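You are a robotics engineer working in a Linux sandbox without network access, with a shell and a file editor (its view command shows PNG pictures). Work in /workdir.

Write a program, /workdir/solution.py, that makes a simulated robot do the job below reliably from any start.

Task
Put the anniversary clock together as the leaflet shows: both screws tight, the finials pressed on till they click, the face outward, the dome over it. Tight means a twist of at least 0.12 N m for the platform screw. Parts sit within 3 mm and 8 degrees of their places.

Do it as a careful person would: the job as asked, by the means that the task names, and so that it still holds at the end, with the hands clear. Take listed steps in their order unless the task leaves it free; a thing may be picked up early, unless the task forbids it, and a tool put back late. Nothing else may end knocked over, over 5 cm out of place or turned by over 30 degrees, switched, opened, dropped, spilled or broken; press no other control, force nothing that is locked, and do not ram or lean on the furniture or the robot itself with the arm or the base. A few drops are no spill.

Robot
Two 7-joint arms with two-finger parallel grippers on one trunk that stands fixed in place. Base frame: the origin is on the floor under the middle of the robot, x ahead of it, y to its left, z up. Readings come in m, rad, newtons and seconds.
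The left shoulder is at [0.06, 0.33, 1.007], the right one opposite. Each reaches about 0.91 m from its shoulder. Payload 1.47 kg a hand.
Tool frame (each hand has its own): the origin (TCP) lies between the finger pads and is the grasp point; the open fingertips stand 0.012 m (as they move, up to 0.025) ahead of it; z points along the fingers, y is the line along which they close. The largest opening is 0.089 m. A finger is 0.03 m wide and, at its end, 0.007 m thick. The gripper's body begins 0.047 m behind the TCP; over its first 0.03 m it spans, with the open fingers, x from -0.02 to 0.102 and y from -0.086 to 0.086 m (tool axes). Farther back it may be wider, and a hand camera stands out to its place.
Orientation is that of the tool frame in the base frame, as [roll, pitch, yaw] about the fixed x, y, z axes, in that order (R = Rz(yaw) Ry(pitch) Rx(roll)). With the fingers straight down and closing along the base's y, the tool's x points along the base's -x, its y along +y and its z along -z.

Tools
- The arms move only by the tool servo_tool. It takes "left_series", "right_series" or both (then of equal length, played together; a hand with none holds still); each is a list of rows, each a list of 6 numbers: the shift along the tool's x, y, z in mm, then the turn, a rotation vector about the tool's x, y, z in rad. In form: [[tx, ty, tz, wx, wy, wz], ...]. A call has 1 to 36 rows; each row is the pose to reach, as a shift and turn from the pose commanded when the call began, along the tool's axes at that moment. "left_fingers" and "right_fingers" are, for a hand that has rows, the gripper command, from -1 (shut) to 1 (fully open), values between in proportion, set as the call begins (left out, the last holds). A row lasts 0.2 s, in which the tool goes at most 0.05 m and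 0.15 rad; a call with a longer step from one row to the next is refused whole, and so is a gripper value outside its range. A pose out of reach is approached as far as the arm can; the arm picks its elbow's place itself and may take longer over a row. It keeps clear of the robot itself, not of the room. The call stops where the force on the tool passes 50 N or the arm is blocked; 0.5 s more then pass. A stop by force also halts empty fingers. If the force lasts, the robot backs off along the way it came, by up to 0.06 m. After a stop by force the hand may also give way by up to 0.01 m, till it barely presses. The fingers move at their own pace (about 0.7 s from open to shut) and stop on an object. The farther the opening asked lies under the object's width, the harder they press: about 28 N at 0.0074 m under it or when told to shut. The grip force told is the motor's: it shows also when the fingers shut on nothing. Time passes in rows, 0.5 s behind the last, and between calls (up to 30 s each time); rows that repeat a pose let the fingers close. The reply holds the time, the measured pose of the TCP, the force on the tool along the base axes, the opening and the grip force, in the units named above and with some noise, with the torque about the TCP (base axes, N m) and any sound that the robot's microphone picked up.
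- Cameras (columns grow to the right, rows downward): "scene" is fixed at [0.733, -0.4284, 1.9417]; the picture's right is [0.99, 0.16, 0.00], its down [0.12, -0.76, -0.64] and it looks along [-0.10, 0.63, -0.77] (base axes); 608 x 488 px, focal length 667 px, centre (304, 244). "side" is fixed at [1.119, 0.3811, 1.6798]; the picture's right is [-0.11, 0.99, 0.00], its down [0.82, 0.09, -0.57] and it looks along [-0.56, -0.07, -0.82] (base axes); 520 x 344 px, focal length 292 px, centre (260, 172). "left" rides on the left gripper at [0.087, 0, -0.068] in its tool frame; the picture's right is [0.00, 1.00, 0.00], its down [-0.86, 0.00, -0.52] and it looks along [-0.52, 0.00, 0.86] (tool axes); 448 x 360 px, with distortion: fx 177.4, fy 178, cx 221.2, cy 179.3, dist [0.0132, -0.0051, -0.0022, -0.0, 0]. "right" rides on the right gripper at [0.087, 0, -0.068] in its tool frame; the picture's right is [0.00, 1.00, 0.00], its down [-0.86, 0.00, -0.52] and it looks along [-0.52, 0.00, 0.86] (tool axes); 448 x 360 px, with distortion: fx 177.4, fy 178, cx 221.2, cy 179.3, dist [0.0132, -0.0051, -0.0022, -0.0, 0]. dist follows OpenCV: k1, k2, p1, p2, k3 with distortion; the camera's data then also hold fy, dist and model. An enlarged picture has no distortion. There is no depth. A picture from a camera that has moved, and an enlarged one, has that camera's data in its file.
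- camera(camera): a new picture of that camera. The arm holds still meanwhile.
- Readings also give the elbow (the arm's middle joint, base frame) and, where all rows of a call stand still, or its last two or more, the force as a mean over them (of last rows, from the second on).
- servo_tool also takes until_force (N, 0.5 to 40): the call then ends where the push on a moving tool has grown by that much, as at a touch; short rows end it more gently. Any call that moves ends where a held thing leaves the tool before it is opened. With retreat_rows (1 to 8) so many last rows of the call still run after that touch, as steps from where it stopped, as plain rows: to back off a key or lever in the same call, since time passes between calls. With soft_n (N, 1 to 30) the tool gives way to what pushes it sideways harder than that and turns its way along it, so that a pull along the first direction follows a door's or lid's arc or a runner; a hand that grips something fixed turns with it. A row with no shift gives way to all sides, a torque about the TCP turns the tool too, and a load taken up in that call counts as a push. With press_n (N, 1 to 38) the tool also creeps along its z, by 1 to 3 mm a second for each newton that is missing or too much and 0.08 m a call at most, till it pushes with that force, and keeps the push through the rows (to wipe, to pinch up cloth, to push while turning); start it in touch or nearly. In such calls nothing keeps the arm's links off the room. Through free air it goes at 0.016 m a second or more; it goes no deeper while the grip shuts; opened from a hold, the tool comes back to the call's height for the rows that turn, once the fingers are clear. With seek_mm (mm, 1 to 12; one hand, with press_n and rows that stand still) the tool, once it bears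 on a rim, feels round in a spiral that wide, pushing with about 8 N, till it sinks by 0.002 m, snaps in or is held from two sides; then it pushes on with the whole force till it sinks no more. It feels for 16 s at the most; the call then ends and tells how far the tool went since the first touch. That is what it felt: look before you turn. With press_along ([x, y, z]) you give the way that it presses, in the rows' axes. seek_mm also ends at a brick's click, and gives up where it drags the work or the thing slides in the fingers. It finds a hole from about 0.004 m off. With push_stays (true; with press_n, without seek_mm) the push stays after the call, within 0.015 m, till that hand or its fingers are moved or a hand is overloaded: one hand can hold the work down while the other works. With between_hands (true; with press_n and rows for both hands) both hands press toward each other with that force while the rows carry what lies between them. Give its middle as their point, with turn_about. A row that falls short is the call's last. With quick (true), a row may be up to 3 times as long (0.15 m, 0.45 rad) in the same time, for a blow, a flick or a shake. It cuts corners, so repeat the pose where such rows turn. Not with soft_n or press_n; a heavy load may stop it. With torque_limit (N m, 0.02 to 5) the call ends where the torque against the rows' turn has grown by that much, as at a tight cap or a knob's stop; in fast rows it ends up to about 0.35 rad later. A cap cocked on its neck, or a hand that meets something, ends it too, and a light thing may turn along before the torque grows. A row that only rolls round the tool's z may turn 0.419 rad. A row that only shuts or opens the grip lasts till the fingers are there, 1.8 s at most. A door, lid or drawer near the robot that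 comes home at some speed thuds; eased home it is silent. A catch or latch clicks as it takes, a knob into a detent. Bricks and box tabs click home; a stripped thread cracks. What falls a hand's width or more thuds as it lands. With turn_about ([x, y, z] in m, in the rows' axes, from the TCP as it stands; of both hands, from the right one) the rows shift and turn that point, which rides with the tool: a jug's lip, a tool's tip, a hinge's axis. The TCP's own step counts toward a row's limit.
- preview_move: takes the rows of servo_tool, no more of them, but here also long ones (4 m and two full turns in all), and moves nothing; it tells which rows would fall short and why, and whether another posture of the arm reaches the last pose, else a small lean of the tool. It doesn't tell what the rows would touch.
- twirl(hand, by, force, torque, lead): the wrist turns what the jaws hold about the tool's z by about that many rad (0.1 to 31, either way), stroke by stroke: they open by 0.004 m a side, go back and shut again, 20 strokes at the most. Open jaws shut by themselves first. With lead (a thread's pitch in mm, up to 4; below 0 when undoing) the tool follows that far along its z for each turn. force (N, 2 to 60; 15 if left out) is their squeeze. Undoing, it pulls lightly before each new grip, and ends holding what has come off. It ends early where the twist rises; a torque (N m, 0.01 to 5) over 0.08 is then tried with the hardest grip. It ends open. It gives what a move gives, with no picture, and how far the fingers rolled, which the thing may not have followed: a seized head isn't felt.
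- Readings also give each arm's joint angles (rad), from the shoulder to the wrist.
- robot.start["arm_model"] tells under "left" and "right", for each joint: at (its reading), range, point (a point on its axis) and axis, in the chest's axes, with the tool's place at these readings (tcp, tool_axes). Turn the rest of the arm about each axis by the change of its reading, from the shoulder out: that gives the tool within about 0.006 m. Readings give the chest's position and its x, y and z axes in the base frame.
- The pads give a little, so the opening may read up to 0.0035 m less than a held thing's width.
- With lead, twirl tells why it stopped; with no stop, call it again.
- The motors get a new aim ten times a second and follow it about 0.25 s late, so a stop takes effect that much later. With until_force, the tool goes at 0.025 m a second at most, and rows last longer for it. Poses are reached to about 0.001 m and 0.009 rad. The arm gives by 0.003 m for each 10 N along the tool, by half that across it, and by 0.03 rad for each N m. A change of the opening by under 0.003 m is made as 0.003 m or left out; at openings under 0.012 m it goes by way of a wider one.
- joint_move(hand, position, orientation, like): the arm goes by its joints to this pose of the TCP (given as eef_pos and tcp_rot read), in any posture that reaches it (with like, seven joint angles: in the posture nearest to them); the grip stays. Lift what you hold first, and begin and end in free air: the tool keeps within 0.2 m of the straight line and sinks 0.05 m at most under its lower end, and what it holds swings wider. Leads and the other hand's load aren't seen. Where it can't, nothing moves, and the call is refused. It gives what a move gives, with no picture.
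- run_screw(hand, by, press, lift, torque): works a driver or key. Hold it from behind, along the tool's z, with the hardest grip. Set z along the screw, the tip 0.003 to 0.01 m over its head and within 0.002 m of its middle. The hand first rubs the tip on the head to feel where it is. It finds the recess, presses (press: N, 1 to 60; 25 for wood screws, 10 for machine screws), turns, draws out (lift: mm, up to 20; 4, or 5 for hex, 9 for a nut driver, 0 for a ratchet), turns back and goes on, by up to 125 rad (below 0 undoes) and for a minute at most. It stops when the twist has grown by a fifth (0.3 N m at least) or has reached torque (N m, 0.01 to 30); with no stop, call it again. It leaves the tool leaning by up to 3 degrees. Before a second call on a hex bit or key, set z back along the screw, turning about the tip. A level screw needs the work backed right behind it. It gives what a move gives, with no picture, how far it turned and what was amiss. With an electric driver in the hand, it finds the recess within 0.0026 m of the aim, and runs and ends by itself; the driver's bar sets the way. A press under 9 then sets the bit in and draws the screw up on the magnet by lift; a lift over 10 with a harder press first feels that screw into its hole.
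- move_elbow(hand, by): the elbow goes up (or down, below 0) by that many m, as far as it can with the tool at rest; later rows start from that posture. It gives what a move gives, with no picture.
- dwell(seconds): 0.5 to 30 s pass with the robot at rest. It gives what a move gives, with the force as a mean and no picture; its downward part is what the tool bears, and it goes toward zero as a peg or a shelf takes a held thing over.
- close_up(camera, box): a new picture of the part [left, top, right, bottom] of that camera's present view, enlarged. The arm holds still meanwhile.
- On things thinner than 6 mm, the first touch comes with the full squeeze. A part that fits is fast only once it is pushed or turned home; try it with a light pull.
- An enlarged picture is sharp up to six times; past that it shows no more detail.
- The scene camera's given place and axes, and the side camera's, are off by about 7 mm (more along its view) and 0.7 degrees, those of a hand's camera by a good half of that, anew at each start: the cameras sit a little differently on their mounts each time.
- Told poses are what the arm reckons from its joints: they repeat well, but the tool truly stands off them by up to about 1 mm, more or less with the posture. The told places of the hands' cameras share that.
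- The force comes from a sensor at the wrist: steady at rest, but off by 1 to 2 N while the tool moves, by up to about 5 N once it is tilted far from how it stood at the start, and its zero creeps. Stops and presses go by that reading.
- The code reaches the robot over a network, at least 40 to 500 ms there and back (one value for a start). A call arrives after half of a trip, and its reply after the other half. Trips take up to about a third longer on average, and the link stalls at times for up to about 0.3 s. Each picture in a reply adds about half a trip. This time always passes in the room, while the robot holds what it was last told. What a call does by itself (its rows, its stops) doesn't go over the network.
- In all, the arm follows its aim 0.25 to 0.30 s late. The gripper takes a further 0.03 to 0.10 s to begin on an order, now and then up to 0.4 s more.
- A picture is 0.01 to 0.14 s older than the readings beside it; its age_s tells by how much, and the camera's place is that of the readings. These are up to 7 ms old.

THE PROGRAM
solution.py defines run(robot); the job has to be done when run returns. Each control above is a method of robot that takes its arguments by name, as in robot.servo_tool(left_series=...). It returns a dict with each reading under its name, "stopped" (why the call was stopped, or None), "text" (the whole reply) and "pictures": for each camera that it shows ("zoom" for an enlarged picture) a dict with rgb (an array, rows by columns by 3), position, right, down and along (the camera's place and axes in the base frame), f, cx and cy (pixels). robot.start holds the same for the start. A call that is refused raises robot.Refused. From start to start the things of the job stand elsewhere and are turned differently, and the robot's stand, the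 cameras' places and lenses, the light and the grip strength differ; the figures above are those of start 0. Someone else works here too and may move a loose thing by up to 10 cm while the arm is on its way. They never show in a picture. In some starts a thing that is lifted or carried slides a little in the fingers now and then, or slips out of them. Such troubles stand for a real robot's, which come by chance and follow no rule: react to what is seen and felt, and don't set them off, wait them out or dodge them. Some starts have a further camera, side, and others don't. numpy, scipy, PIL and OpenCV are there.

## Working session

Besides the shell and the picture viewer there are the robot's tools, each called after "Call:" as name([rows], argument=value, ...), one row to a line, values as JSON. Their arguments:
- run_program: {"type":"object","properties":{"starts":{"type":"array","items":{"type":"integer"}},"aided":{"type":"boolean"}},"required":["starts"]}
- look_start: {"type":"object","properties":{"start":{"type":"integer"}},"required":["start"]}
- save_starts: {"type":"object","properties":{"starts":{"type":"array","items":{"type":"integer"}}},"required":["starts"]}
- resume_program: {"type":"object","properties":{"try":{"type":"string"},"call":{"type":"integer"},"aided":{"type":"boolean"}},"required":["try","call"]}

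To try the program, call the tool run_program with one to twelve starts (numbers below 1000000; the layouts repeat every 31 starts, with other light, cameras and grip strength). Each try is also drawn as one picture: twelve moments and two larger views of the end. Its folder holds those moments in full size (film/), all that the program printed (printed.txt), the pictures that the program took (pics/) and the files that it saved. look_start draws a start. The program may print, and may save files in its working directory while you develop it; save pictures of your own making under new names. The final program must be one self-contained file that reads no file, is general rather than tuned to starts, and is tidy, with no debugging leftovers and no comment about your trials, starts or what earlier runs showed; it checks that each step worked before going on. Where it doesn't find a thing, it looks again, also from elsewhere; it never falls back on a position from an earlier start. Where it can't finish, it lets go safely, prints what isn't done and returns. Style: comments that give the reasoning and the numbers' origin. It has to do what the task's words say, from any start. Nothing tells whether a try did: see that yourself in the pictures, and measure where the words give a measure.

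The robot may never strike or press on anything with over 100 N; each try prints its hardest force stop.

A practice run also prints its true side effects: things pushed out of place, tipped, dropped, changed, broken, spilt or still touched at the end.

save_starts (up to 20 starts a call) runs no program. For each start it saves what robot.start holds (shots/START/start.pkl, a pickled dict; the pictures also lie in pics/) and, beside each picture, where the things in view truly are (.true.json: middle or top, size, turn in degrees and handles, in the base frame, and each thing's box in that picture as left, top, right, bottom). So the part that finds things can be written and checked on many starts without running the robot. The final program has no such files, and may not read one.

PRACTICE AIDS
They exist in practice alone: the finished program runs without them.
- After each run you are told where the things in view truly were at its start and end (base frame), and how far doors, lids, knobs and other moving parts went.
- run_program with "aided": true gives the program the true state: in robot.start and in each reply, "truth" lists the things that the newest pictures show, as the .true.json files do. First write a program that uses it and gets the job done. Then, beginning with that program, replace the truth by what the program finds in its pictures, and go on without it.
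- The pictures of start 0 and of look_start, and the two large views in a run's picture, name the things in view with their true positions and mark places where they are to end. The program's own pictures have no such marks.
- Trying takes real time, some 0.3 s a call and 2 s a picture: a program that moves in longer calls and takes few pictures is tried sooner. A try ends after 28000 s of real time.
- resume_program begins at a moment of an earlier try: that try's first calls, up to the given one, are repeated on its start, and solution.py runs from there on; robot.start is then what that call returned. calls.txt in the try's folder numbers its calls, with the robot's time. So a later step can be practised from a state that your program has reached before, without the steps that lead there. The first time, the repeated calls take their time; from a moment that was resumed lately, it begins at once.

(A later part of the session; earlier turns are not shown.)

```bash
cd /workdir; cat src/h_hands.py
```

```text
# ---------------------------------------------------------------- looking, picking up and putting down

class Hands:
    def __init__(self, robot):
        self.robot, self.link = robot, Link(robot)
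        self.arms = [Arm(self.link, name) for name in HANDS]
        self.lens = {name: robot.start["pictures"][name] for name in HANDS}
        self.world = None

    # ------------------------------------------------------------ moving

    def room(self, arm, but=(), extra=None):
        """What is in this arm's way; unless told otherwise, the other hand is taken to be at rest."""
        return Room(self.world, [*but, *(arm.held or ())[:1]], [(HAND, self.other(arm).rest)] if extra is None else extra)

    def other(self, arm):
        return self.arms[arm is self.arms[0]]

    def move(self, arm, *stations, **options):
        why = arm.go(*stations, **options)
        if why:
            raise Trouble(f"the {arm.name} arm stopped: {why}")

    def cross_over(self, arm, goal, *then, opening=None):
        other = self.other(arm)
        beside = [(HAND, other.pose)] + [(thing.solid, other.pose @ pose) for thing, pose in filter(None, [other.held])]
        up, postures, down = route(arm, self.room(arm, extra=beside), goal, max(arm.opening, opening or 0))
        if up:
            self.move(arm, *up)
        for joints in postures:
            arm.swing_to(joints)
        self.move(arm, *down, *then, opening=opening)

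    def park(self, arm):
        if norm((arm.pose - arm.rest)[:3, 3]) > 0.02:
            self.cross_over(arm, arm.rest)

    def travel(self, arm, goal, *then, opening=None):
        self.park(self.other(arm))
        self.cross_over(arm, goal, *then, opening=opening)

    # ------------------------------------------------------------ pictures

    def enlarged(self, arm, centre, half):
        """An undistorted picture of a part of the hand camera's field: its centre and half its height in pixels."""
        size = np.array(self.lens[arm.name]["rgb"].shape[1::-1])
        half = np.clip(half, size[1] / 12, size[1] / 2) * size / size[1]
        centre = np.clip(centre, half, size - half)
        box = [int(round(v)) for v in (*(centre - half), *(centre + half))]
        # A picture is older than the pose told with it, so it only counts if the arm has not moved meanwhile.
        before = (arm.pose @ CAMERA_MOUNT)[:3, 3]
        for _ in range(5):
            picture = self.robot.close_up(camera=arm.name, box=box)["pictures"]["zoom"]
            if norm(picture["position"] - before) < 0.35 * MM:
                break
            before = np.array(picture["position"])
        return picture

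    def view(self, arm, picture):
        view = View(picture, arm.eye)
        view.hidden_by = [(fingers(arm.opening), view.tool)]
        return view

    def snap(self, arm, point, radius):
        lens = self.lens[arm.name]
        x, y, z = apply(inv(arm.pose @ CAMERA_MOUNT @ arm.eye.offset), point)
        scale = lens["f"] / max(z, 0.03)
        centre = np.array([lens["cx"] + x * scale, lens["cy"] + y * scale])
        return self.view(arm, self.enlarged(arm, centre, radius * scale * np.hypot(1, np.hypot(x, y) / z)))

    def panorama(self, arm):
        """The hand camera's field above the fingers, three times as sharp, from six enlarged pictures."""
        lens, whole = self.lens[arm.name], None
        height, width = lens["rgb"].shape[:2]
        for place in itertools.product((1 / 6, 3 / 6, 5 / 6), (1 / 6, 3 / 6)):
            tile = self.enlarged(arm, np.multiply(place, (width, height)), height / 6 + 3)
            whole = whole or dict(tile, rgb=np.zeros((2 * height, 3 * width, 3), np.uint8),
                                  **{key: 3 * lens[key] for key in ("f", "cx", "cy")})
            s = whole["f"] / tile["f"]
            to_whole = np.array([[s, 0, whole["cx"] - s * tile["cx"]], [0, s, whole["cy"] - s * tile["cy"]]])
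            cv2.warpAffine(tile["rgb"], to_whole, (3 * width, 2 * height), whole["rgb"], borderMode=cv2.BORDER_TRANSPARENT)
        return self.view(arm, whole)

    def vantage(self, arm, point, radius, earlier=(), distance=None, slant=0.6, bearings=(0, -0.35), facing=UP):
        """A pose from which the camera sees a place freely, and from another side than the earlier views.

        About 35 degrees off the vertical is best: from straight above, flat brass glares white.
        """
        room, out = self.room(arm), azimuth(point - arm.shoulder)
        tools = np.array([arm.posed(point, np.sin(lean) * level(out + side) - np.cos(lean) * UP, twist)
                          for lean, side in [(0, 0)] + list(itertools.product((0.3, 0.55, 0.8, 1.05), (-1, -0.5, 0, 0.5, 1)))
                          for twist in np.arange(-2.4, 2.5, 0.4)])
        options = []
        for far, bearing in itertools.product((1, 1.25, 1.6, 2.1), bearings):
            way = far * (distance or max(0.15, 0.09 + 1.3 * radius))
            T = tools.copy()
            T[:, :3, 3] = point - T[:, :3, :3] @ apply(CAMERA_MOUNT, way * np.array([0, np.sin(bearing), np.cos(bearing)]))
            sight = (T @ CAMERA_MOUNT)[:, :3, 3] - point
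            sight /= lengths(sight)[:, None]
            cost = (arm.strain(T) + 2 * np.abs(np.arccos(sight[:, 2]) - slant) + 1.5 * (far - 1)
                    + 0.5 * lengths(T[:, :3, 3] - arm.pose[:3, 3]) + 8 * np.maximum(0.35 - np.abs(sight @ facing), 0))
            cost[(T[:, 2, :3] @ hand_shape(FULL_OPENING)[1].T).min(1) + T[:, 2, 3] < self.world.unseen] = np.inf
            for view in earlier:
                cost += 3 * np.maximum(0.8 - np.arccos(np.clip(sight @ unit(view.pose[:3, 3] - point), -1, 1)), 0)
            options += [(c, pose, s, way) for c, pose, s in zip(cost, T, sight) if np.isfinite(c)]
        best = np.inf, None
        for cost, T, sight, way in sorted(options, key=lambda option: option[0]):
            if cost >= best[0]:
                break
            along = (room.coarse - point) @ sight
            aside = lengths(room.coarse - point - np.outer(along, sight))
            cost += 2 * ((along > radius + 0.008) & (along < way) & (aside < min(radius, 0.02) + 0.006)).any()
            if (cost < best[0] and room.free(arm, T, FULL_OPENING if arm.held is None else arm.opening) > 0.015
                    and room.suits(arm, T)):
                best = cost, T
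        if best[1] is None:
            raise Trouble("no place to look from")
        return best[1]

    def look(self, arm, point, radius, earlier=(), margin=0.012, **wishes):
        self.travel(arm, self.vantage(arm, point, radius, earlier, **wishes), opening=None if arm.held else FULL_OPENING)
        return self.snap(arm, point, radius + margin)

    def refit(self, thing, views, prior=FREE, reach=3 * MM, pose=None):
        """The thing's pose by these views, and how much of its outline they bear out."""
        others = self.world.near(thing.middle, thing.solid.radius + 0.06, [thing] + [a.held[0] for a in self.arms if a.held])
        guess = thing.pose if pose is None else pose
        pose, share = fit(thing.solid, guess, views, prior, others, reach)
        if thing.solid is DOME:    # from above, its thin ring is seen edge-on and hardly shows
            share = max(share, fit(KNOB, pose, views, belief([3e-4] * 3 + [1e-3] * 3), others, MM)[1])
        if thing.solid is FACE and sum(dial_shows(view, pose, others) for view in views) < -0.08:
            share = 0.0
        if thing.kind.round:    # its spin doesn't show, and must not wander
            pose = pose @ turn(z=-to_row(inv(guess) @ pose)[5])
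        return pose, share

    # ------------------------------------------------------------ picking up and putting down

    def pick(self, plan, views):
        arm, grip, thing = plan.arm, plan.grip, plan.thing
        spin = inv(thing.pose) @ plan.taken
        self.travel(arm, backed(plan.taken @ grip.pose, 0.04),
                    backed(plan.taken @ grip.pose, 0.022), opening=grip.width + plan.spare + 0.01)
        # A last look, for someone may have moved it meanwhile.
        view = self.snap(arm, thing.middle, thing.solid.radius + 0.008)
        pose, share = self.refit(thing, views + [view], self.resting_belief(thing.pose))
        _, there = self.refit(thing, [view], belief([3e-4] * 3 + [0.02] * 3), MM, pose)
        self.note("last look", thing, pose, [view], share, there)
        if there < 0.3:
            raise Trouble(f"the {thing.kind.name} is no longer where it was")
        thing.pose = pose
        goal = pose @ spin @ grip.pose
        self.move(arm, backed(goal, 0.02), backed(goal, 0.012), opening=grip.width + plan.spare, step=0.008)
        self.grasp(plan, pose @ spin)
        self.move(arm, backed(arm.aim, 0.012), backed(arm.aim, 0.04), step=0.012)

    def grasp(self, plan, pose):
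        """The last stretch to a part that has this pose, and the grip."""
        arm, grip, thing, goal = plan.arm, plan.grip, plan.thing, pose @ plan.grip.pose
        grip.cost += 0.7    # unless it works now, another grip is tried next
        if arm.go(goal, step=2 * MM, until_force=4) and norm(arm.pose[:3, 3] - goal[:3, 3]) > 2 * MM:
            raise Trouble(f"the fingers met something on their way to the {thing.kind.name}")
        arm.grip(max(grip.width - 0.008, 0))
        self.note("grip", thing.kind.name, grip.width, arm.opening, to_row(inv(goal) @ arm.pose) * 1000)
        if abs(arm.opening - grip.width) > (4.5 if thing.solid is SCREWDRIVER else 2) * MM:    # its handle isn't round
            raise Trouble(f"the fingers closed to {arm.opening / MM:.1f} mm on the {thing.kind.name}")
        grip.cost -= 0.7
        # The pads centre the part and square it up; only its place and lean in their plane stay as they were.
        at_point = inv(grip.pose) @ shift(*grip.point)
        at_point[:3, :3] = np.eye(3)
        error = to_row(inv(at_point) @ inv(arm.pose) @ goal @ at_point) * [1, 0, 1, 0, 1, 0]
        arm.gripped = at_point @ from_row(error) @ inv(at_point) @ inv(grip.pose)
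        arm.held, arm.plan, arm.width = (thing, arm.gripped), plan, arm.opening

    def meeting(self, giver, plan):
        """A pose of the screwdriver between the shoulders that suits both hands, and its spin in the taking one."""
        taker, room, options = plan.arm, self.room(giver, extra=()), []
        for ahead, aside, height in itertools.product((0.56, 0.5, 0.44), (0, 0.08, -0.08), (0.26, 0.32, 0.38)):
            place = np.array([ahead, aside, self.world.table + height])
            poses = np.concatenate([frame(place, np.sin(tilt) * level(s * bearing) + np.cos(tilt) * UP, UP) @ ROUND
                                    for tilt in (0.6, 0.8, 1.0) for bearing in (1.6, 2.0) for s in SIDES])
            for spin in spins(4):    # the handle has four flats
                hands = (giver, poses @ inv(giver.held[1])), (taker, poses @ spin @ plan.grip.pose)
                cost = sum(np.maximum(arm.strain(T), arm.strain(T @ shift(z=-0.08))) + T[:, 2, 2]
                           + np.where(T[:, 1, 2] * arm.shoulder[1] < -0.12, 0, np.inf) for arm, T in hands)
                options += [(c + 3 * (height - ahead), T, spin) for c, T in zip(cost, poses) if np.isfinite(c)]
        for _, pose, spin in sorted(options, key=lambda option: option[0]):
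            if all(room.free(arm, T, 0.05) > 0.015 and room.suits(arm, T)
                   for arm, at in ((giver, pose @ inv(giver.held[1])), (taker, pose @ spin @ plan.grip.pose))
                   for T in (at, at @ shift(z=-0.08))):
                return pose, spin
        raise Trouble("no place where the hands can meet")

    def hand_over(self, giver):
        plan = giver.plan.passes_to
        taker, (pose, spin) = plan.arm, self.meeting(giver, plan)
        self.travel(giver, pose @ inv(giver.held[1]))
        self.sight_blade(giver)
        pose = giver.pose @ giver.held[1] @ spin
        self.cross_over(taker, *[pose @ plan.grip.pose @ shift(z=-back) for back in (0.08, 0.035)], opening=plan.grip.width + 0.016)
        try:
            self.grasp(plan, pose)
            plan.passes_to = giver.plan
        finally:    # one hand keeps it, whatever happens
            free = giver if taker.held else taker
            free.held = None
            free.grip(free.opening + 0.016)
            self.move(free, free.aim @ shift(z=-0.08), step=0.015)
        return taker

    def put_back(self, arm, look=True):
        if arm.plan.grip in FROM_BEHIND:
            arm = self.hand_over(arm)
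        self.set_down(arm, arm.plan.taken, look)

    @staticmethod
    def resting_belief(pose):
        return FLAT if abs(pose[2, 2]) > 0.99999 else FREE

    def pads(self, arm):
        """The tool's axes at the pinched place, in the held part's frame."""
        return inv(arm.gripped) @ shift(*apply(arm.gripped, arm.plan.grip.point))

    @staticmethod
    def feel_hold(arm):
        thing = arm.held[0]
        if arm.opening < max(arm.plan.grip.width - 7 * MM, MM):    # the fingers have closed on nothing
            arm.held = None
        if abs(arm.opening - arm.width) > (4 if thing.solid is SCREWDRIVER else 2.5) * MM or not arm.held:
            raise Trouble(f"the {thing.kind.name} has slipped")

    def in_hand(self, arm):
        """Look at the held part, and allow for any slide in the fingers."""
        if arm.held[0].solid is SCREWDRIVER:
            return self.sight_blade(arm)
        self.feel_hold(arm)
        thing, pose, pads = arm.held[0], arm.gripped, self.pads(arm)
        view = self.snap(arm, apply(arm.pose @ pose, thing.solid.middle), thing.solid.radius + 0.008)
        held, reach = view.tool @ pose, 1.5 * MM + 0.03 * thing.solid.radius
        seen, share = self.refit(thing, [view], belief([4e-4, 2e-4, 8e-4, 0.005, 0.01, 0.005], pads), reach, held)
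        if share < 0.55:
            # It may have slid down or swung. One view shows little of that, so it has to fit clearly better.
            prior = belief([8e-4, 2e-4, 15e-4, 0.008, 0.04, 0.008], pads)
            slid = max((self.refit(thing, [view], prior, reach, backed(held @ pads, -drop * MM) @ turn(y=lean) @ inv(pads))
                        for drop in (0, 3, 6, 9) for lean in (0, 0.12, -0.12)), key=lambda fitted: fitted[1])
            if slid[1] > share + 0.18:
                seen, share = slid
                arm.gripped = inv(view.tool) @ seen
        if share < 0.25:
            raise Trouble(f"the {thing.kind.name} does not sit in the fingers as it was taken")
        self.note("in hand", thing, seen, [view], share, to_row(inv(pads) @ inv(pose) @ inv(view.tool) @ seen @ pads) * 1000)
        arm.held = thing, inv(view.tool) @ seen

    def sight_blade(self, arm):
        """The screwdriver may have swung between the pads; its blade shows best by how much."""
        self.feel_hold(arm)
        (driver, before), pads = arm.held, self.pads(arm)
        view = self.snap(arm, apply(arm.pose @ before, BLADE.middle), 0.02)
        prior, held = belief([1e-4, 1e-4, 1e-4, 0.02, 0.04, 0.02], pads), view.tool @ before
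< truncated lines 260-268 >
...arm):
        (thing, pose), arm.held = arm.held, None
        thing.pose = arm.pose @ pose
        arm.grip(max(arm.plan.grip.width, arm.opening) + LET_GO_BY)
        self.move(arm, backed(arm.aim, 0.01), backed(arm.aim, 0.04), step=0.015)

    def set_down(self, arm, pose, look=True):
        def tool(height):
            return raised(pose @ inv(arm.held[1]), height)

        self.travel(arm, tool(0.03), tool(0.014))
        if look:
            self.in_hand(arm)
        self.move(arm, tool(0.012))
        lowest = apply(pose, arm.held[0].solid.points)
        aloft = (lowest[:, 2] - self.world.ground(lowest)).min() > 0.004 and arm.held[0].solid in (SCREW, WEIGHT)
        why = arm.go(tool(0 if aloft else -0.003), step=1.5 * MM, until_force=3)
        self.note("set down", bool(why), (arm.pose[:3, 3] - tool(0)[:3, 3]) * 1000)
        self.let_go(arm)

    def free_hands(self):
        """After a trouble: put back what a hand still holds, and get the fingers up and away from the work."""
        self.world.doubt()
        for arm in self.arms:
            with contextlib.suppress(Trouble):
                if arm.held:
                    self.feel_hold(arm)
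            with contextlib.suppress(Trouble):
                if arm.held:
                    self.put_back(arm, look=False)
        for arm in self.arms:
            with contextlib.suppress(Trouble):
                if arm.held:    # no way back: let it down where it is
                    arm.go(raised(arm.aim, self.world.table - arm.aim[2, 3]), step=4 * MM, until_force=3)
                    self.let_go(arm)
            with contextlib.suppress(Trouble):
                if arm.aim[2, 3] < self.world.table + 0.22:
                    arm.held = None
                    arm.grip(arm.opening + OPEN_BY)
                    arm.go(backed(arm.aim, 0.04), step=0.01)

    def note(self, *what):
        pass


# ---------------------------------------------------------------- taking stock

DESK = 0.74     # a desk's usual height; only for the first search, after which it is measured


class Scout(Hands):
    def __init__(self, robot):
        super().__init__(robot)
        self.base, self.vantages, self.sightings = None, {}, []
        self.blanks = []    # places where a close look did not bear out a find

    def glance(self):
        """Find the boards roughly, with all cameras as they stand."""
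        pictures = self.robot.start["pictures"]
        for _ in range(3):
            poses = find_boards([View(picture, Eye()) for picture in pictures.values()], DESK + BOARD_THICK)
            if poses:
                self.world = World(DESK)
                self.world.boards = [Thing(solid, T) for solid, T in zip((LEFT_BOARD, RIGHT_BOARD), poses)]
                self.settle_in()
                return
            pictures = {name: self.robot.camera(camera=name)["pictures"][name] for name in pictures}
        raise Trouble("the two boards are nowhere to be seen")

    def settle_in(self):
        """Each hand rests above everything, and as far to its own side as the walls allow.

        Where the robot stands askew to the table, the nearer arm has room behind it, back to the other shoulder.
        """
        ahead = [apply(inv(self.world.centre), arm.shoulder)[1] for arm in self.arms]
        for arm, own in zip(self.arms, ahead):
            arm.rear += max(own - min(ahead) - 0.1, 0)
            rests = [arm.posed(arm.shoulder + 0.4 * level(np.sign(arm.shoulder[1]) * bearing) + 0.2 * UP, -UP, 0)
                     for bearing in np.arange(0.3, -0.45, -0.1)]
            arm.rest = max(rests, key=lambda T: min(self.room(arm, extra=()).free(arm, T, FULL_OPENING), 0.015))

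    def nearer_arm(self, point):
        return min(self.arms, key=lambda arm: norm(arm.shoulder - point))

    def sight_fingers(self, arm, opening):
        """The fingers are the camera's best yardstick: they stand at a known place, right where the work is."""
        arm.grip(opening)
        view = self.snap(arm, apply(arm.pose, [0, 0, 0.008]), opening / 2 + 0.022)
        (solid, pose), view.hidden_by = view.hidden_by[0], []
        self.sightings.append(Sighting(solid, pose, belief([1e-5] * 6), [view]))

    def overview(self, afresh):
        """Two panoramas of each third of the table; afresh, from other sides than the last ones."""
        views, thirds = [], [apply(self.world.centre, [along, 0.02, 0]) for along in (-0.28, 0, 0.28)]
        for k in sorted(range(3), key=lambda k: min(norm(thirds[k] - arm.pose[:3, 3]) for arm in self.arms)):
            arm, earlier = self.nearer_arm(thirds[k]), self.vantages.get(k, [])[-2:] if afresh else []
            for opening in (0.05, 0.02):
                vantage = self.vantage(arm, thirds[k], 0.02, earlier, distance=0.42, slant=0.4, bearings=(-0.25,))
                self.travel(arm, vantage, opening=FULL_OPENING)
                views.append(self.panorama(arm))
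                earlier.append(views[-1])
                if k not in self.vantages:
                    self.sight_fingers(arm, opening)
            self.vantages[k] = earlier
        return views

    def measure_boards(self, views):
        world = self.world
        poses = find_boards(views, world.table + BOARD_THICK) or [board.pose for board in world.boards]
        prior = belief([0.02, 0.02, 1e-4 if self.base else 0.02, 1e-3, 1e-3, 0.1])
        if self.base:
            for board, pose in zip(world.boards, poses):
                board.pose = fit(board.solid, pose, views, prior, reach=0.012, rounds=6)[0]
            return
        boards = [Sighting(board.solid, pose, prior, views) for board, pose in zip(world.boards, poses)]
        calibrate(boards, 0.014)
        self.sightings += boards
        calibrate(self.sightings, 0.006)
        # A board's dark side blends with its edge, which makes it seem a millimetre lower than it is.
        self.set_table(np.mean([board.pose[2, 3] for board in boards]) + MM - BOARD_THICK, boards)
        around = np.vstack([apply(board.pose, 1.15 * board.solid.cloud) for board in boards])
        for eye in {view.eye for view in views}:
            samples = [view.tones[..., 2][tuple(pixels[view.inside(pixels)].astype(int).T[::-1])]
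                       for view in views if view.eye is eye for pixels in [view.project(around)]]
            eye.table_red = np.percentile(np.concatenate(samples), 40)

    def set_table(self, height, boards):
        self.world.table = height
        for board, seen in zip(self.world.boards, boards):
            board.pose = raised(seen.pose, height + BOARD_THICK - seen.pose[2, 3])

    def sight_base(self, base):
        """The base's pose by three close views. Only its rods and what is on them tell its turn, so every turn is tried."""
        arm, views = self.nearer_arm(base.middle), []
        for _ in range(3):
            views.append(self.look(arm, base.middle, 0.075, views))
        load = [(thing.solid, inv(base.pose) @ thing.pose) for thing in self.world.parts if thing.host]
        upper = Solid([Piece(apply(T, piece.points) / MM, piece.stuff)
                       for solid, T in [(RODS, np.eye(4))] + load for piece in solid.pieces])
        near = self.world.near(base.middle, 0.15, [thing for thing in self.world.parts if thing.host or thing is base])
        pose, share = fit(DISC, upright(base.pose), views, belief([0.005] * 3 + [1e-3] * 3), near, 4 * MM)
        if share < 0.4:
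            raise Trouble("the base is not where it was")
        pose, share = max((fit(upper, pose @ turn(z=yaw), views, belief([2e-4] * 3 + [1e-3, 1e-3, 0.1]), [(DISC, pose)], rounds=3)
                           for yaw in np.radians(np.arange(-90, 90, 6))), key=lambda fitted: fitted[1])
        self.note("base turn", Thing(upper, pose), pose, views, share, to_row(inv(base.pose) @ pose) * 1000)
        if share < 0.3:
            raise Trouble("the base's rods are not to be seen")
        return pose, views

    def adopt_base(self, base):
        """The close views of the base also settle the table's height and the rest of the camera's offset."""
        pose, views = self.sight_base(base)
        self.sightings.append(Sighting(BASE, pose, belief([0.005, 0.005, 0.005, 1e-3, 1e-3, 0.1]), views))
        calibrate(self.sightings, 2 * MM)
        base.pose = self.sightings[-1].pose
        self.set_table(base.pose[2, 3], self.sightings[-3:-1])
        self.base = base

    def follow_base(self, pose, noise):
        """Believe a new pose of the base only if it differs by more than the noise of the views that gave it."""
        ends = [(s * ROD * MM, 0, 0) for s in SIDES]
        if lengths((apply(pose, ends) - apply(self.base.pose, ends))[:, :2]).max() > noise:
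            self.world.shift_with_load(self.base, raised(pose, self.base.pose[2, 3] - pose[2, 3]))

    def survey(self, afresh=False):
        """Find anew where everything is; only what is already fitted on the base is kept."""
        world = self.world
        world.doubt()
        views = self.overview(afresh)
        self.measure_boards(views)
        self.take_stock(views)
        if len(world.parts) < sum(kind.count for kind in KINDS.values()) or not world.scenery:
            self.take_stock(views + self.overview(True))
        if not (world.scenery and self.loose(KINDS["base"]) and any(thing.solid is DOME for thing in world.parts)):
            raise Trouble("the base, the dome or the leaflet is nowhere to be seen")
        world.unseen = 0.0
        if self.base:
            self.follow_base(self.sight_base(self.base)[0], MM)
        else:
            self.adopt_base(self.loose(KINDS["base"])[0])

    def take_stock(self, views):
        world = self.world
        coarse = Search(world, views, world.centre[:3, 3], 0.7, 4 * MM)
        world.top = coarse.table_top()
        coarse.keep_to(world.top)
        for board in world.boards:
            coarse.explain(board)
        world.scenery = list(filter(None, [coarse.leaflet()])) or world.scenery
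        world.parts = [thing for thing in world.parts if thing.host]
        search = Search(world, views, world.centre[:3, 3], 0.6, 1.5 * MM)
        search.keep_to(world.top, *world.scenery)
        for thing in world.boards + world.scenery:
            search.explain(thing, 2 * MM if thing in world.boards else 8 * MM)

        base = next(search.parts([KINDS["base"]]), None)
        if self.base:
            if base:    # its turn doesn't show from afar
                self.follow_base(shift(*(base.pose - self.base.pose)[:3, 3]) @ self.base.pose, 3 * MM)
            base = self.base
        world.parts += [base] if base else []
        for thing in world.parts:
            search.explain(thing)
        dome = search.dome()
        small = [kind for name, kind in KINDS.items() if name not in ("base", "dome")]
        for thing in itertools.chain(filter(None, [dome]), search.parts(small)):
            world.parts.append(thing)
            search.explain(thing)
        # Finds beyond the kit's count are glints or shadows: the least clear go, and those that failed a close look.
        for kind in small:
            found = sorted((thing for thing in world.parts if thing.kind is kind), key=self.credit, reverse=True)
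            for thing in found[kind.count:]:
                world.parts.remove(thing)
        self.note("survey", views)

    def credit(self, thing):
        return thing.share + 9 * bool(thing.host) - 0.3 * sum(norm(thing.middle - place) < 0.01 for place in self.blanks)

    def loose(self, kind):
        return [thing for thing in self.world.parts if thing.kind is kind and not thing.host]

    def examine(self, arm, thing):
        """Settle a part's pose from two sides, and from a third if those leave doubt."""
        views = []
        for enough in (None, 0.62, 0.4):
            views.append(self.look(arm, thing.middle, thing.solid.radius, views,
                                   facing=thing.pose[:3, 1] if thing.solid is FACE else UP))
            if enough:
                pose, share = self.likeliest_pose(thing, views)
                self.note("examine", thing, pose, views, share)
                if share > enough or share > 0.4 and thing.solid.radius > 0.02:
                    thing.pose = pose
                    return views
        self.blanks.append(thing.middle)
        raise Trouble(f"the {thing.kind.name} is not where it was")

    def likeliest_pose(self, thing, views):
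        """Try the other ways of lying too, which look alike from afar."""
        def merit(fitted):
            points = apply(fitted[0], thing.solid.points)
            ground = self.world.ground(points.mean(0) + [(x, y, 0) for x in (-0.006, 0.006) for y in (-0.006, 0.006)]).min()
            # A screw's plain underside is little more than the flange's rim, which fits an upright screw as well.
            plain = thing.solid is SCREW and fitted[0][2, 2] < -0.9
            return fitted[1] - 100 * max(ground - 1.5 * MM - points[:, 2].min(), 0) - 0.1 * plain

        kind, turns = thing.kind, spins(2) if thing.solid is FACE else spins(1)
        pose, _ = max((self.refit(thing, views, reach=4 * MM, pose=raised(thing.pose @ spin, lift))
                       for lift in (0, 0.006, -0.006) for spin in turns), key=merit)
        middle = pose @ shift(*thing.solid.middle)
        rivals = [pose, thing.pose]
        if kind.name in ("weight", "screw"):
            rivals += [shift(*middle[:3, 3] - apply(T, thing.solid.middle)) @ T for T in rough_poses(kind, 3)]
            rivals += [self.refit(thing, views, self.resting_belief(T), 4 * MM, shift(*place[:2], self.world.ground(place)) @ T)[0]
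                       for T in rough_poses(kind, 3) for place in (thing.middle, middle[:3, 3])]
        elif kind.name == "movement":
            rivals.append(middle @ turn(z=np.pi) @ shift(*-thing.solid.middle))
        elif kind.name == "platform":    # its faces differ only by the pins, which can't fail to show if they are on top
            down, up = sorted((pose, pose @ shift(z=PLATFORM_THICK * MM) @ turn(x=np.pi)), key=lambda T: T[2, 2])
            pins = fit(PLATE_PINS, up, views, belief([5e-4] * 3 + [0.01] * 3), [(PLATE, up)], 1.5 * MM)[1]
            self.note("pins", pins)
            rivals = [up if pins > 0.35 else down]
        pose, share = max((self.refit(thing, views, self.resting_belief(T), 1.5 * MM, T) for T in rivals), key=merit)
        # A part that stands nearly upright stands quite upright, unless that fits clearly worse.
        if abs(pose[2, 2]) > 0.99:
            about = shift(*apply(pose, thing.solid.middle))
            level_pose = about @ swing(np.sign(pose[2, 2]) * pose[:3, 2], UP) @ inv(about) @ pose
            level_pose, level_share = self.refit(thing, views, FLAT, MM, level_pose)
            if level_share > share - 0.04:
                pose, share = level_pose, level_share
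        return pose, merit((pose, share))
```

```bash
cd /workdir; sed -n 1,330p src/i_job.py
```

```text
# ---------------------------------------------------------------- the job

class Seat:
    """Where a part goes on its host, and how far above that place it meets its socket, pin or rod (mm)."""

    def __init__(self, name, host, place, entry, clear=None):
        self.kind, self.host, self.offset = KINDS[name], host, shift(*np.array(place) * MM)
        self.entry, self.clear = entry * MM, (clear or entry) * MM    # from clear up it can move sideways
        self.thing, self.snug, self.tight = None, False, False


def leaflet_steps():
    platform = PLINTH + PILLAR_HEIGHT
    return [Seat("pendulum", "base", (0, 0, PLINTH), 7),
            *[Seat("weight", "pendulum", (x * ARM_PIN, y * ARM_PIN, ARM_TOP), 13.3)
              for x, y in ((1, 1), (-1, -1), (1, -1), (-1, 1))],
            *[Seat("pillar", "base", (s * ROD, 0, PLINTH), ROD_TOP - PLINTH) for s in SIDES],
            Seat("platform", "base", (0, 0, platform), ROD_TOP - platform),
            *[Seat("screw", "base", (s * ROD, 0, platform + PLATFORM_THICK - SHANK), SHANK) for s in SIDES],
            Seat("movement", "platform", (0, 0, PLATFORM_THICK), 8.3),
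            *[Seat("finial", "movement", (s * 17, 2, CASE_TOP), 6.5) for s in SIDES],
            Seat("face", "movement", (0, -13, 3), 18.3),
            Seat("dome", "base", (0, 0, LEDGE), PLINTH - LEDGE, 150)]


def laid_level(thing):
    """The same pose for a round part, spun so that its y axis is level: pads then close level on it too."""
    T = thing.pose
    if thing.kind.round and abs(T[2, 2]) < 0.9995:
        return frame(T[:3, 3], T[:3, 2], UP)
    return T


class Planner(Scout):
    def __init__(self, robot):
        super().__init__(robot)
        self.seats = leaflet_steps()
        self.screws = [seat for seat in self.seats if seat.kind.name == "screw"]
        self.cradle = None    # how the screwdriver lay on its board
        self.detours = 0      # since a part was last fitted; each makes the next one less welcome

    def host(self, seat):
        return next((other.thing for other in self.seats if other.kind.name == seat.host), self.base)

    def goal(self, seat):
        return self.host(seat).pose @ seat.offset

    def takes(self, arm, thing, grips, skew=0.0):
        """With a skew, the fingers come wider open and turned by that much, and swing the part round as they close."""
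        about, poses = shift(*thing.middle), laid_level(thing) @ thing.kind.symmetry
        poses = np.concatenate([about @ turn(z=yaw) @ inv(about) @ poses for yaw in {skew, -skew}])
        spare = OPEN_BY + 1.4 * min(thing.solid.radius, 0.025) * np.sin(skew)
        return Stances(arm, self.room(arm, [thing]), grips, poses, 0.04, spare, 10 * skew)

    def puts(self, arm, things, seat):
        # From low down the camera sees neither pin nor hole.
        grips = [g for g in seat.kind.grips if not g.point[0] and g.camera_high
                 and (seat.kind.name != "screw" or g.axial and g.width < 0.01)]
        turns = spins(2) if seat.kind.name == "movement" else seat.kind.symmetry
        return Stances(arm, self.room(arm, things), grips, self.goal(seat) @ turns, seat.clear + 0.025, LET_GO_BY)

    def spots(self, thing, arms, away_from):
        """Free, flat places on the table where these arms work at ease, and their costs."""
        world = self.world
        radius = max(lengths(apply(rest, thing.solid.points)[:, :2]).max() for rest in thing.kind.rests)
        # Clear of the walls, and no nearer to the table's edge than the boards are: a round part may roll.
        grid = np.array(list(itertools.product(np.arange(radius - 0.6, 0.6 - radius, 0.01),
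                                               np.arange(radius - 0.13, 0.25, 0.01), [0])))
        places, rim = apply(world.centre, grid), ConvexHull(world.top).equations
        places[:, 2] = world.ground(places)
        points = Room(world, [thing]).fine
        room = cKDTree(points[:, :2]).query(places[:, :2])[0] - radius
        tall = cKDTree(points[points[:, 2] > world.table + 0.05, :2]).query(places[:, :2])[0] - radius
        cost = (10 * np.maximum(0.04 - room, 0) + 8 * np.maximum(0.11 - tall, 0) + 5 * np.maximum(-0.06 - grid[:, 1], 0)
                + 10 * np.maximum(np.abs(grid[:, 0]) - 0.4, 0) + 0.5 * lengths(places - thing.middle))
        cost[(room < 0.006) | ((places[:, :2] @ rim[:, :2].T + rim[:, 2]).max(1) > -radius - 0.02)] = np.inf
        for arm in arms:
            cost += 12 * np.maximum(lengths((places - arm.shoulder)[:, :2]) - 0.62 - 2 * radius, 0)
        for other in away_from:    # and off the side from which a hand comes to it
            near = other.middle + np.outer([0, 0.06, 0.12], unit(self.nearer_arm(other.middle).shoulder - other.middle))
            apart = lengths((places[:, None] - near)[..., :2]).min(1)
            cost += 15 * np.maximum(0.06 + 2 * radius + 0.8 * other.solid.radius - apart, 0)
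        if away_from:
            cost[lengths((places - thing.middle)[:, :2]) < 0.05] = np.inf
        chosen = []
        for i in np.argsort(cost):
            if len(chosen) < 6 and np.isfinite(cost[i]) and all(norm(places[i] - places[k]) > 0.035 for k in chosen):
                chosen.append(i)
        return places[chosen], cost[chosen]

    @staticmethod
    def handier_rests(thing):
        """The ways to set a part down that are no worse than its present one, and their costs."""
        kind, now = thing.kind, thing.kind.nearest_rest(thing.pose)
        rests = [(rest, 2.5 * k) for k, rest in enumerate(kind.rests[:now + 1])]
        # The fingers are 31 mm wide, so a small part that is turned far over hangs clear of the table and is let go there.
        if kind.name == "weight" and now:
            rests += [(raised(kind.rests[0], height * MM), height / 8) for height in (5, 8)]
        if kind.name == "screw" and now == 2:
            # The hand can't turn it all the way, but at under 80 degrees its weight tips it onto shank and flange.
            rests = rests[2:] + [(raised(kind.resting(tilt), height * MM), tilt / 12 + height / 12 - 5)
                                 for tilt in (64, 70, 76) for height in (14, 20, 26, 32)]
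        return rests

    def staging_plan(self, arm, thing, fitter, away_from=()):
        """Set the part down in a handier rest, or at least at a handier place."""
        kind, rests, options = thing.kind, self.handier_rests(thing), []
        for place, cost in zip(*self.spots(thing, {arm, fitter}, away_from)):
            to_fitter = unit((fitter.shoulder - place) * [1, 1, 0])
            for (rest, more), yaw, flip in itertools.product(rests, ROUND, spins(min(len(kind.symmetry), 2))):
                pose = shift(*place) @ yaw @ rest @ flip
                # A part that leans or lies is easiest to take with its top toward the shoulder.
                askew = norm(pose[:2, 2]) - pose[:3, 2] @ to_fitter
                unchanged = angle(pose[:3, 2], thing.pose[:3, 2]) < 0.4 and norm(place - thing.middle) < 0.07
                options.append((pose, cost + more + 0.6 * askew + 4 * unchanged))
        if not options:
            return Plan()
        poses, costs = map(np.array, zip(*options))
        puts, plan = Stances(arm, self.room(arm, [thing]), kind.grips, poses, 0.03, LET_GO_BY, costs), Plan()
        swings = abs(thing.pose[2, 2]) < 0.99 if kind.round else kind.name != "platform"    # that one is too long
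        for skew in (0, 0.3, 0.55):
            if plan.cost > costs.min() + 10 * skew + 2 and (not skew or swings):
                plan = cheapest([plan, best_plan(thing, self.takes(arm, thing, kind.grips, skew), puts)])
        return plan

    def plan(self, arms, things, seats):
        """The next carry. Of like parts the most awkward goes first, while it still has the choice of seats.

        It goes straight to a seat if that is nearly as easy as the seat allows; else it is set down for a better grip.
        """
        puts = {(arm, seat): self.puts(arm, things, seat) for arm in self.arms for seat in seats}
        ideal, plans = cheapest(best_plan(None, put) for put in puts.values()), []
        for thing in things:
            takes = {arm: self.takes(arm, thing, puts[arm, seats[0]].grips) for arm in arms}
            plan = cheapest(best_plan(thing, takes[arm], puts[arm, seat], seat=seat) for arm in arms for seat in seats)
            if ideal.arm and plan.cost > ideal.cost + 2 + self.detours:
                detour = cheapest(self.staging_plan(arm, thing, ideal.arm) for arm in arms)
                detour.cost += ideal.cost + 1
                plan = detour if detour.cost + self.detours < plan.cost else plan
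            plans.append(plan)
        plan = max(plans, key=lambda plan: plan.cost if plan.arm else 0)
        self.note("plan", seats[0].kind.name, ideal.arm and ideal.arm.name, ideal.cost, plan.arm and plan.arm.name, plan.cost,
                  "direct" if plan.seat else "staged", plan.grip and to_row(inv(plan.grip.pose)) * 1000)
        return plan

    def aside_plan(self, arms, thing, wanted):
        """Out of the way of the wanted part above all, and of the clock and the other loose parts."""
        others = [other for other in self.world.parts if not other.host and other is not thing]
        return cheapest(self.staging_plan(arm, thing, arm, [wanted] + others) for arm in arms)

    def hindrance(self, thing, planning, cost):
        """A loose neighbour that, put aside, makes a plan much cheaper; alone if possible, else as the first of several."""
        parts = self.world.parts
        near = sorted((other for other in parts if not other.host and other not in (self.base, thing)),
                      key=lambda other: norm((other.middle - thing.middle)[:2]) - 1.8 * other.solid.radius)[:3]
        asides = [plan for other in near for plan in [self.aside_plan(self.arms, other, thing)] if plan.arm]
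        for gone, aside in itertools.product(([], [plan.thing for plan in asides]), asides):
            self.world.parts = [other for other in parts if other not in gone + [aside.thing]]
            self.world.parts.append(part(aside.thing.kind.name, aside.put))
            freed = planning(self.arms, [thing]).cost
            self.world.parts = parts
            self.note("without", aside.thing.kind.name, len(gone), cost, freed)
            if freed < cost - 3:
                return aside.thing
        return None

    def driver_plan(self, arms, driver):
        """How to take the driver and give it a stroke on each screw that is still to be tightened; with one hand if it can."""
        def strokes(arm, grips):
            return [Strokes(arm, self.room(arm, [driver]), grips, raised(self.goal(seat), 0.006) @ ROUND, 0.012, 0)
                    for seat in self.screws if not seat.tight]

        # With the camera on the handle's side, the handle would hide the blade.
        grips, plans = [g for g in driver.kind.grips if g.camera_high and g.pose[2, 0] < 0], []
        for arm in arms:
            passing = best_plan(driver, self.takes(arm, driver, BY_NECK))
            passing.passes_to = best_plan(driver, *strokes(self.other(arm), FROM_BEHIND))
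            passing.cost += passing.passes_to.cost + 1
            plans += [passing, best_plan(driver, self.takes(arm, driver, grips), *strokes(arm, grips))]
        plan = cheapest([Plan()] + plans)
        self.note("plan driver", plan.arm and plan.arm.name, plan.cost, plan.passes_to and plan.passes_to.cost, plan.grip and to_row(inv(plan.grip.pose)) * 1000)
        return plan

    def stowing_plan(self, arms, driver):
        grips, home = driver.kind.grips, self.world.boards[1].pose @ self.cradle
        return cheapest(best_plan(driver, self.takes(arm, driver, grips),
                                  Stances(arm, self.room(arm, [driver]), grips, home @ ROUND, 0.03, LET_GO_BY))
                        for arm in arms)


class Fitter(Planner):
    HARD = 7    # a plan's cost from which it has several tight spots

    def take(self, things, planning, clearings=2):
        """Choose a part and a grip, look closely, choose the grip again by what was seen, and pick the part up."""
        if not things:
            raise Trouble("the part is nowhere to be seen")
        first = planning(self.arms, things)
        thing = first.thing or things[0]
        views = self.examine(first.arm or self.nearer_arm(thing.middle), thing)
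        if thing.solid is SCREWDRIVER and self.cradle is None:
            self.cradle = inv(self.world.boards[1].pose) @ thing.pose
        plan = planning([first.arm], [thing]) if first.arm else first
        if plan.cost > first.cost + 1 or not plan.arm:
            plan = planning(self.arms, [thing])
        other = clearings and plan.cost > self.HARD and self.hindrance(thing, planning, plan.cost)
        if other:
            aside = self.take([other], lambda arms, _: self.aside_plan(arms, other, thing), 0)
            self.set_down(aside.arm, aside.put)
            return self.take([thing], planning, clearings - 1)
        if not plan.arm:
            raise Trouble(f"no hand can take the {thing.kind.name} as it lies")
        self.pick(plan, views)
        return plan

    def bring(self, seats):
        """One carry: to one of these like seats, or to a place for a better grip."""
        if len(self.loose(seats[0].kind)) < len(seats) and self.search_seats(seats):
            return
        if seats[0].kind.name == "platform":
            self.sight_rods()
        plan = self.take(self.loose(seats[0].kind), lambda arms, things: self.plan(arms, things, seats))
        if plan.seat:
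            self.insert(plan.arm, plan.seat)
            self.detours = 0
        else:
            self.set_down(plan.arm, plan.put)
            self.detours += 1

    def search_seats(self, seats):
        """A part that is missing from the table may have dropped onto its place. Returns whether one sits there well."""
        for seat in seats:
            goal, views = self.goal(seat), []
            thing = part(seat.kind.name, goal)
            for _ in range(2):
                views.append(self.look(self.nearer_arm(thing.middle), thing.middle, thing.solid.radius + 0.004, views))
            thing.pose, share = max((self.refit(thing, views, FREE, 2 * MM, raised(goal, lift))
                                     for lift in np.arange(0, min(seat.entry, 0.012) + 0.003, 0.003)), key=lambda fitted: fitted[1])
            self.note("on seat", thing, thing.pose, views, share, to_row(inv(goal) @ thing.pose) * 1000)
            if share > 0.55 and all(norm(other.middle - thing.middle) > 0.005 for other in self.loose(seat.kind)):
                self.world.parts.append(thing)
                off = (thing.pose - goal)[:3, 3]
                if (norm(off[:2]) < 1.2 * MM and angle(thing.pose[:3, 2], UP) < 0.1
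                        and off[2] < (SHANK + 0.3 if seat in self.screws else 2) * MM):
                    thing.pose, thing.host, seat.thing = goal, self.host(seat), thing
                    return True
        return False

    def glimpse(self, arm, point, radius):
        view = self.snap(arm, point, radius)
        view.hidden_by += [(thing.solid, view.tool @ pose) for thing, pose in filter(None, [arm.held])]
        return view

    def measure_host(self, arm, seat):
        """Fit what this seat is on in the held part's own view, so that the camera's errors cancel."""
        base, host = self.base, self.host(seat)
        if host.solid in (BASE, PENDULUM):    # from higher seats the base is hidden
            # Only its rods tell how the round base is turned, and the pillars hide them.
            bare = not any(other.thing for other in self.seats if other.kind.name == "pillar")
            self.follow(arm, base, [0, 0, 0.035], 0.085, [0.002, 0.002, 2e-4, 1e-3, 1e-3, 0.02 if bare else 5e-4])
        if host is not base:
            doubt = [6e-4, 6e-4, 2e-4, 0.003, 0.003, 0.06] if host.solid is PENDULUM else [0.001, 0.001, 2e-4, 0.003, 0.003, 0.02]
            self.follow(arm, host, host.solid.middle * [1, 1, 0.7], host.solid.radius * 0.85, doubt)

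    def follow(self, arm, thing, place, radius, doubt):
        view = self.glimpse(arm, apply(thing.pose, place), radius)
        pose, share = self.refit(thing, [view], belief(doubt), 2.5 * MM)
        self.note("host", thing, pose, [view], share, to_row(inv(thing.pose) @ pose) * 1000)
        if share < 0.27:
            raise Trouble(f"the {thing.kind.name} is not where it was")
        self.world.shift_with_load(thing, pose)

    def sight_mark(self, arm, seat):
        """By how much a seat's pin, its rod's end or the screw in that is off its believed place; None if it doesn't show."""
        solid, guess = FINIAL_PIN if seat.kind.name == "finial" else SCREW if seat.snug else ROD_END, self.goal(seat)
        view = self.glimpse(arm, apply(guess, solid.middle), 0.015)
        prior = belief([0.002, 0.002, 1e-5, 1e-4, 1e-4, 1e-4])
        pose, share = max((fit(solid, shift(x, y) @ guess, [view], prior, reach=1.5 * MM)
                           for x in (0, -0.002, 0.002) for y in (0, -0.002, 0.002)), key=lambda fitted: fitted[1])
        self.note("mark", Thing(solid, guess), pose, [view], share, (pose - guess)[:3, 3] * 1000)
        return (pose - guess)[:3, 3] if share > 0.5 else None

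    def aim_at(self, arm, seats):
        """Correct the clock's place by a close look at one rod or pin, and its turn too by a look at both rods."""
        offs = [self.sight_mark(arm, seat) for seat in seats]
        if any(off is None for off in offs):
            raise Trouble(f"the {seats[0].kind.name}'s place is not where it was")
        across = (self.goal(seats[-1]) - self.goal(seats[0]))[:3, 3]
        yaw = np.cross(across, offs[-1] - offs[0])[2] / (2 * ROD * MM) ** 2
        self.world.shift_with_load(self.base, shift(*np.mean(offs, axis=0)) @ self.base.pose @ turn(z=yaw))

    def sight_rods(self):
        """With an empty hand right over the clock, both rods show between the fingers."""
        top = apply(self.base.pose, [0, 0, ROD_TOP * MM + 0.04])
        arm, T = min(((arm, frame(top, -UP, s * self.base.pose[:3, 0])) for arm in self.arms for s in SIDES),
                     key=lambda pair: pair[0].strain(pair[1], 1) + norm(pair[0].pose[:3, 3] - top))
        self.travel(arm, T, opening=FULL_OPENING)
        self.measure_host(arm, self.screws[0])
        self.aim_at(arm, self.screws)

    def line_up(self, arm, goal):
        """Come straight down to a pose. The joints stick by up to 0.7 mm, but hardly sideways after such a move."""
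        thing, pose = arm.held
        ends = apply(pose, [(s * ROD * MM * (thing.solid is PLATFORM), 0, 0) for s in SIDES])
        for patience in (0.25, 0.3, 0.35, 0.45, 0.6):
            self.move(arm, raised(goal, 0.008), goal, step=0.008)
            off = apply(arm.pose, ends) - apply(goal, ends)
            self.note("line up", off[0] * 1000)
            if lengths(off[:, :2]).max() < patience * MM:
                break

    def insert(self, arm, seat):
        thing, name, spin = arm.held[0], seat.kind.name, inv(self.goal(seat)) @ arm.plan.put

        def tool(height):
            return shift(*nudge[:2], height) @ self.goal(seat) @ spin @ inv(arm.held[1])

        def look():
            self.in_hand(arm)
            self.measure_host(arm, seat)
            if name in ("screw", "finial"):
                self.aim_at(arm, [seat])

        nudge = np.zeros(3)
        self.travel(arm, tool(seat.clear + 0.025), tool(seat.clear + 0.012))
        self.link.sounds = ""
        if seat.clear > seat.entry:
            look()
            self.line_up(arm, tool(seat.clear + 0.003))
            self.move(arm, tool(seat.entry + 0.012), step=5 * MM, until_force=5)
```

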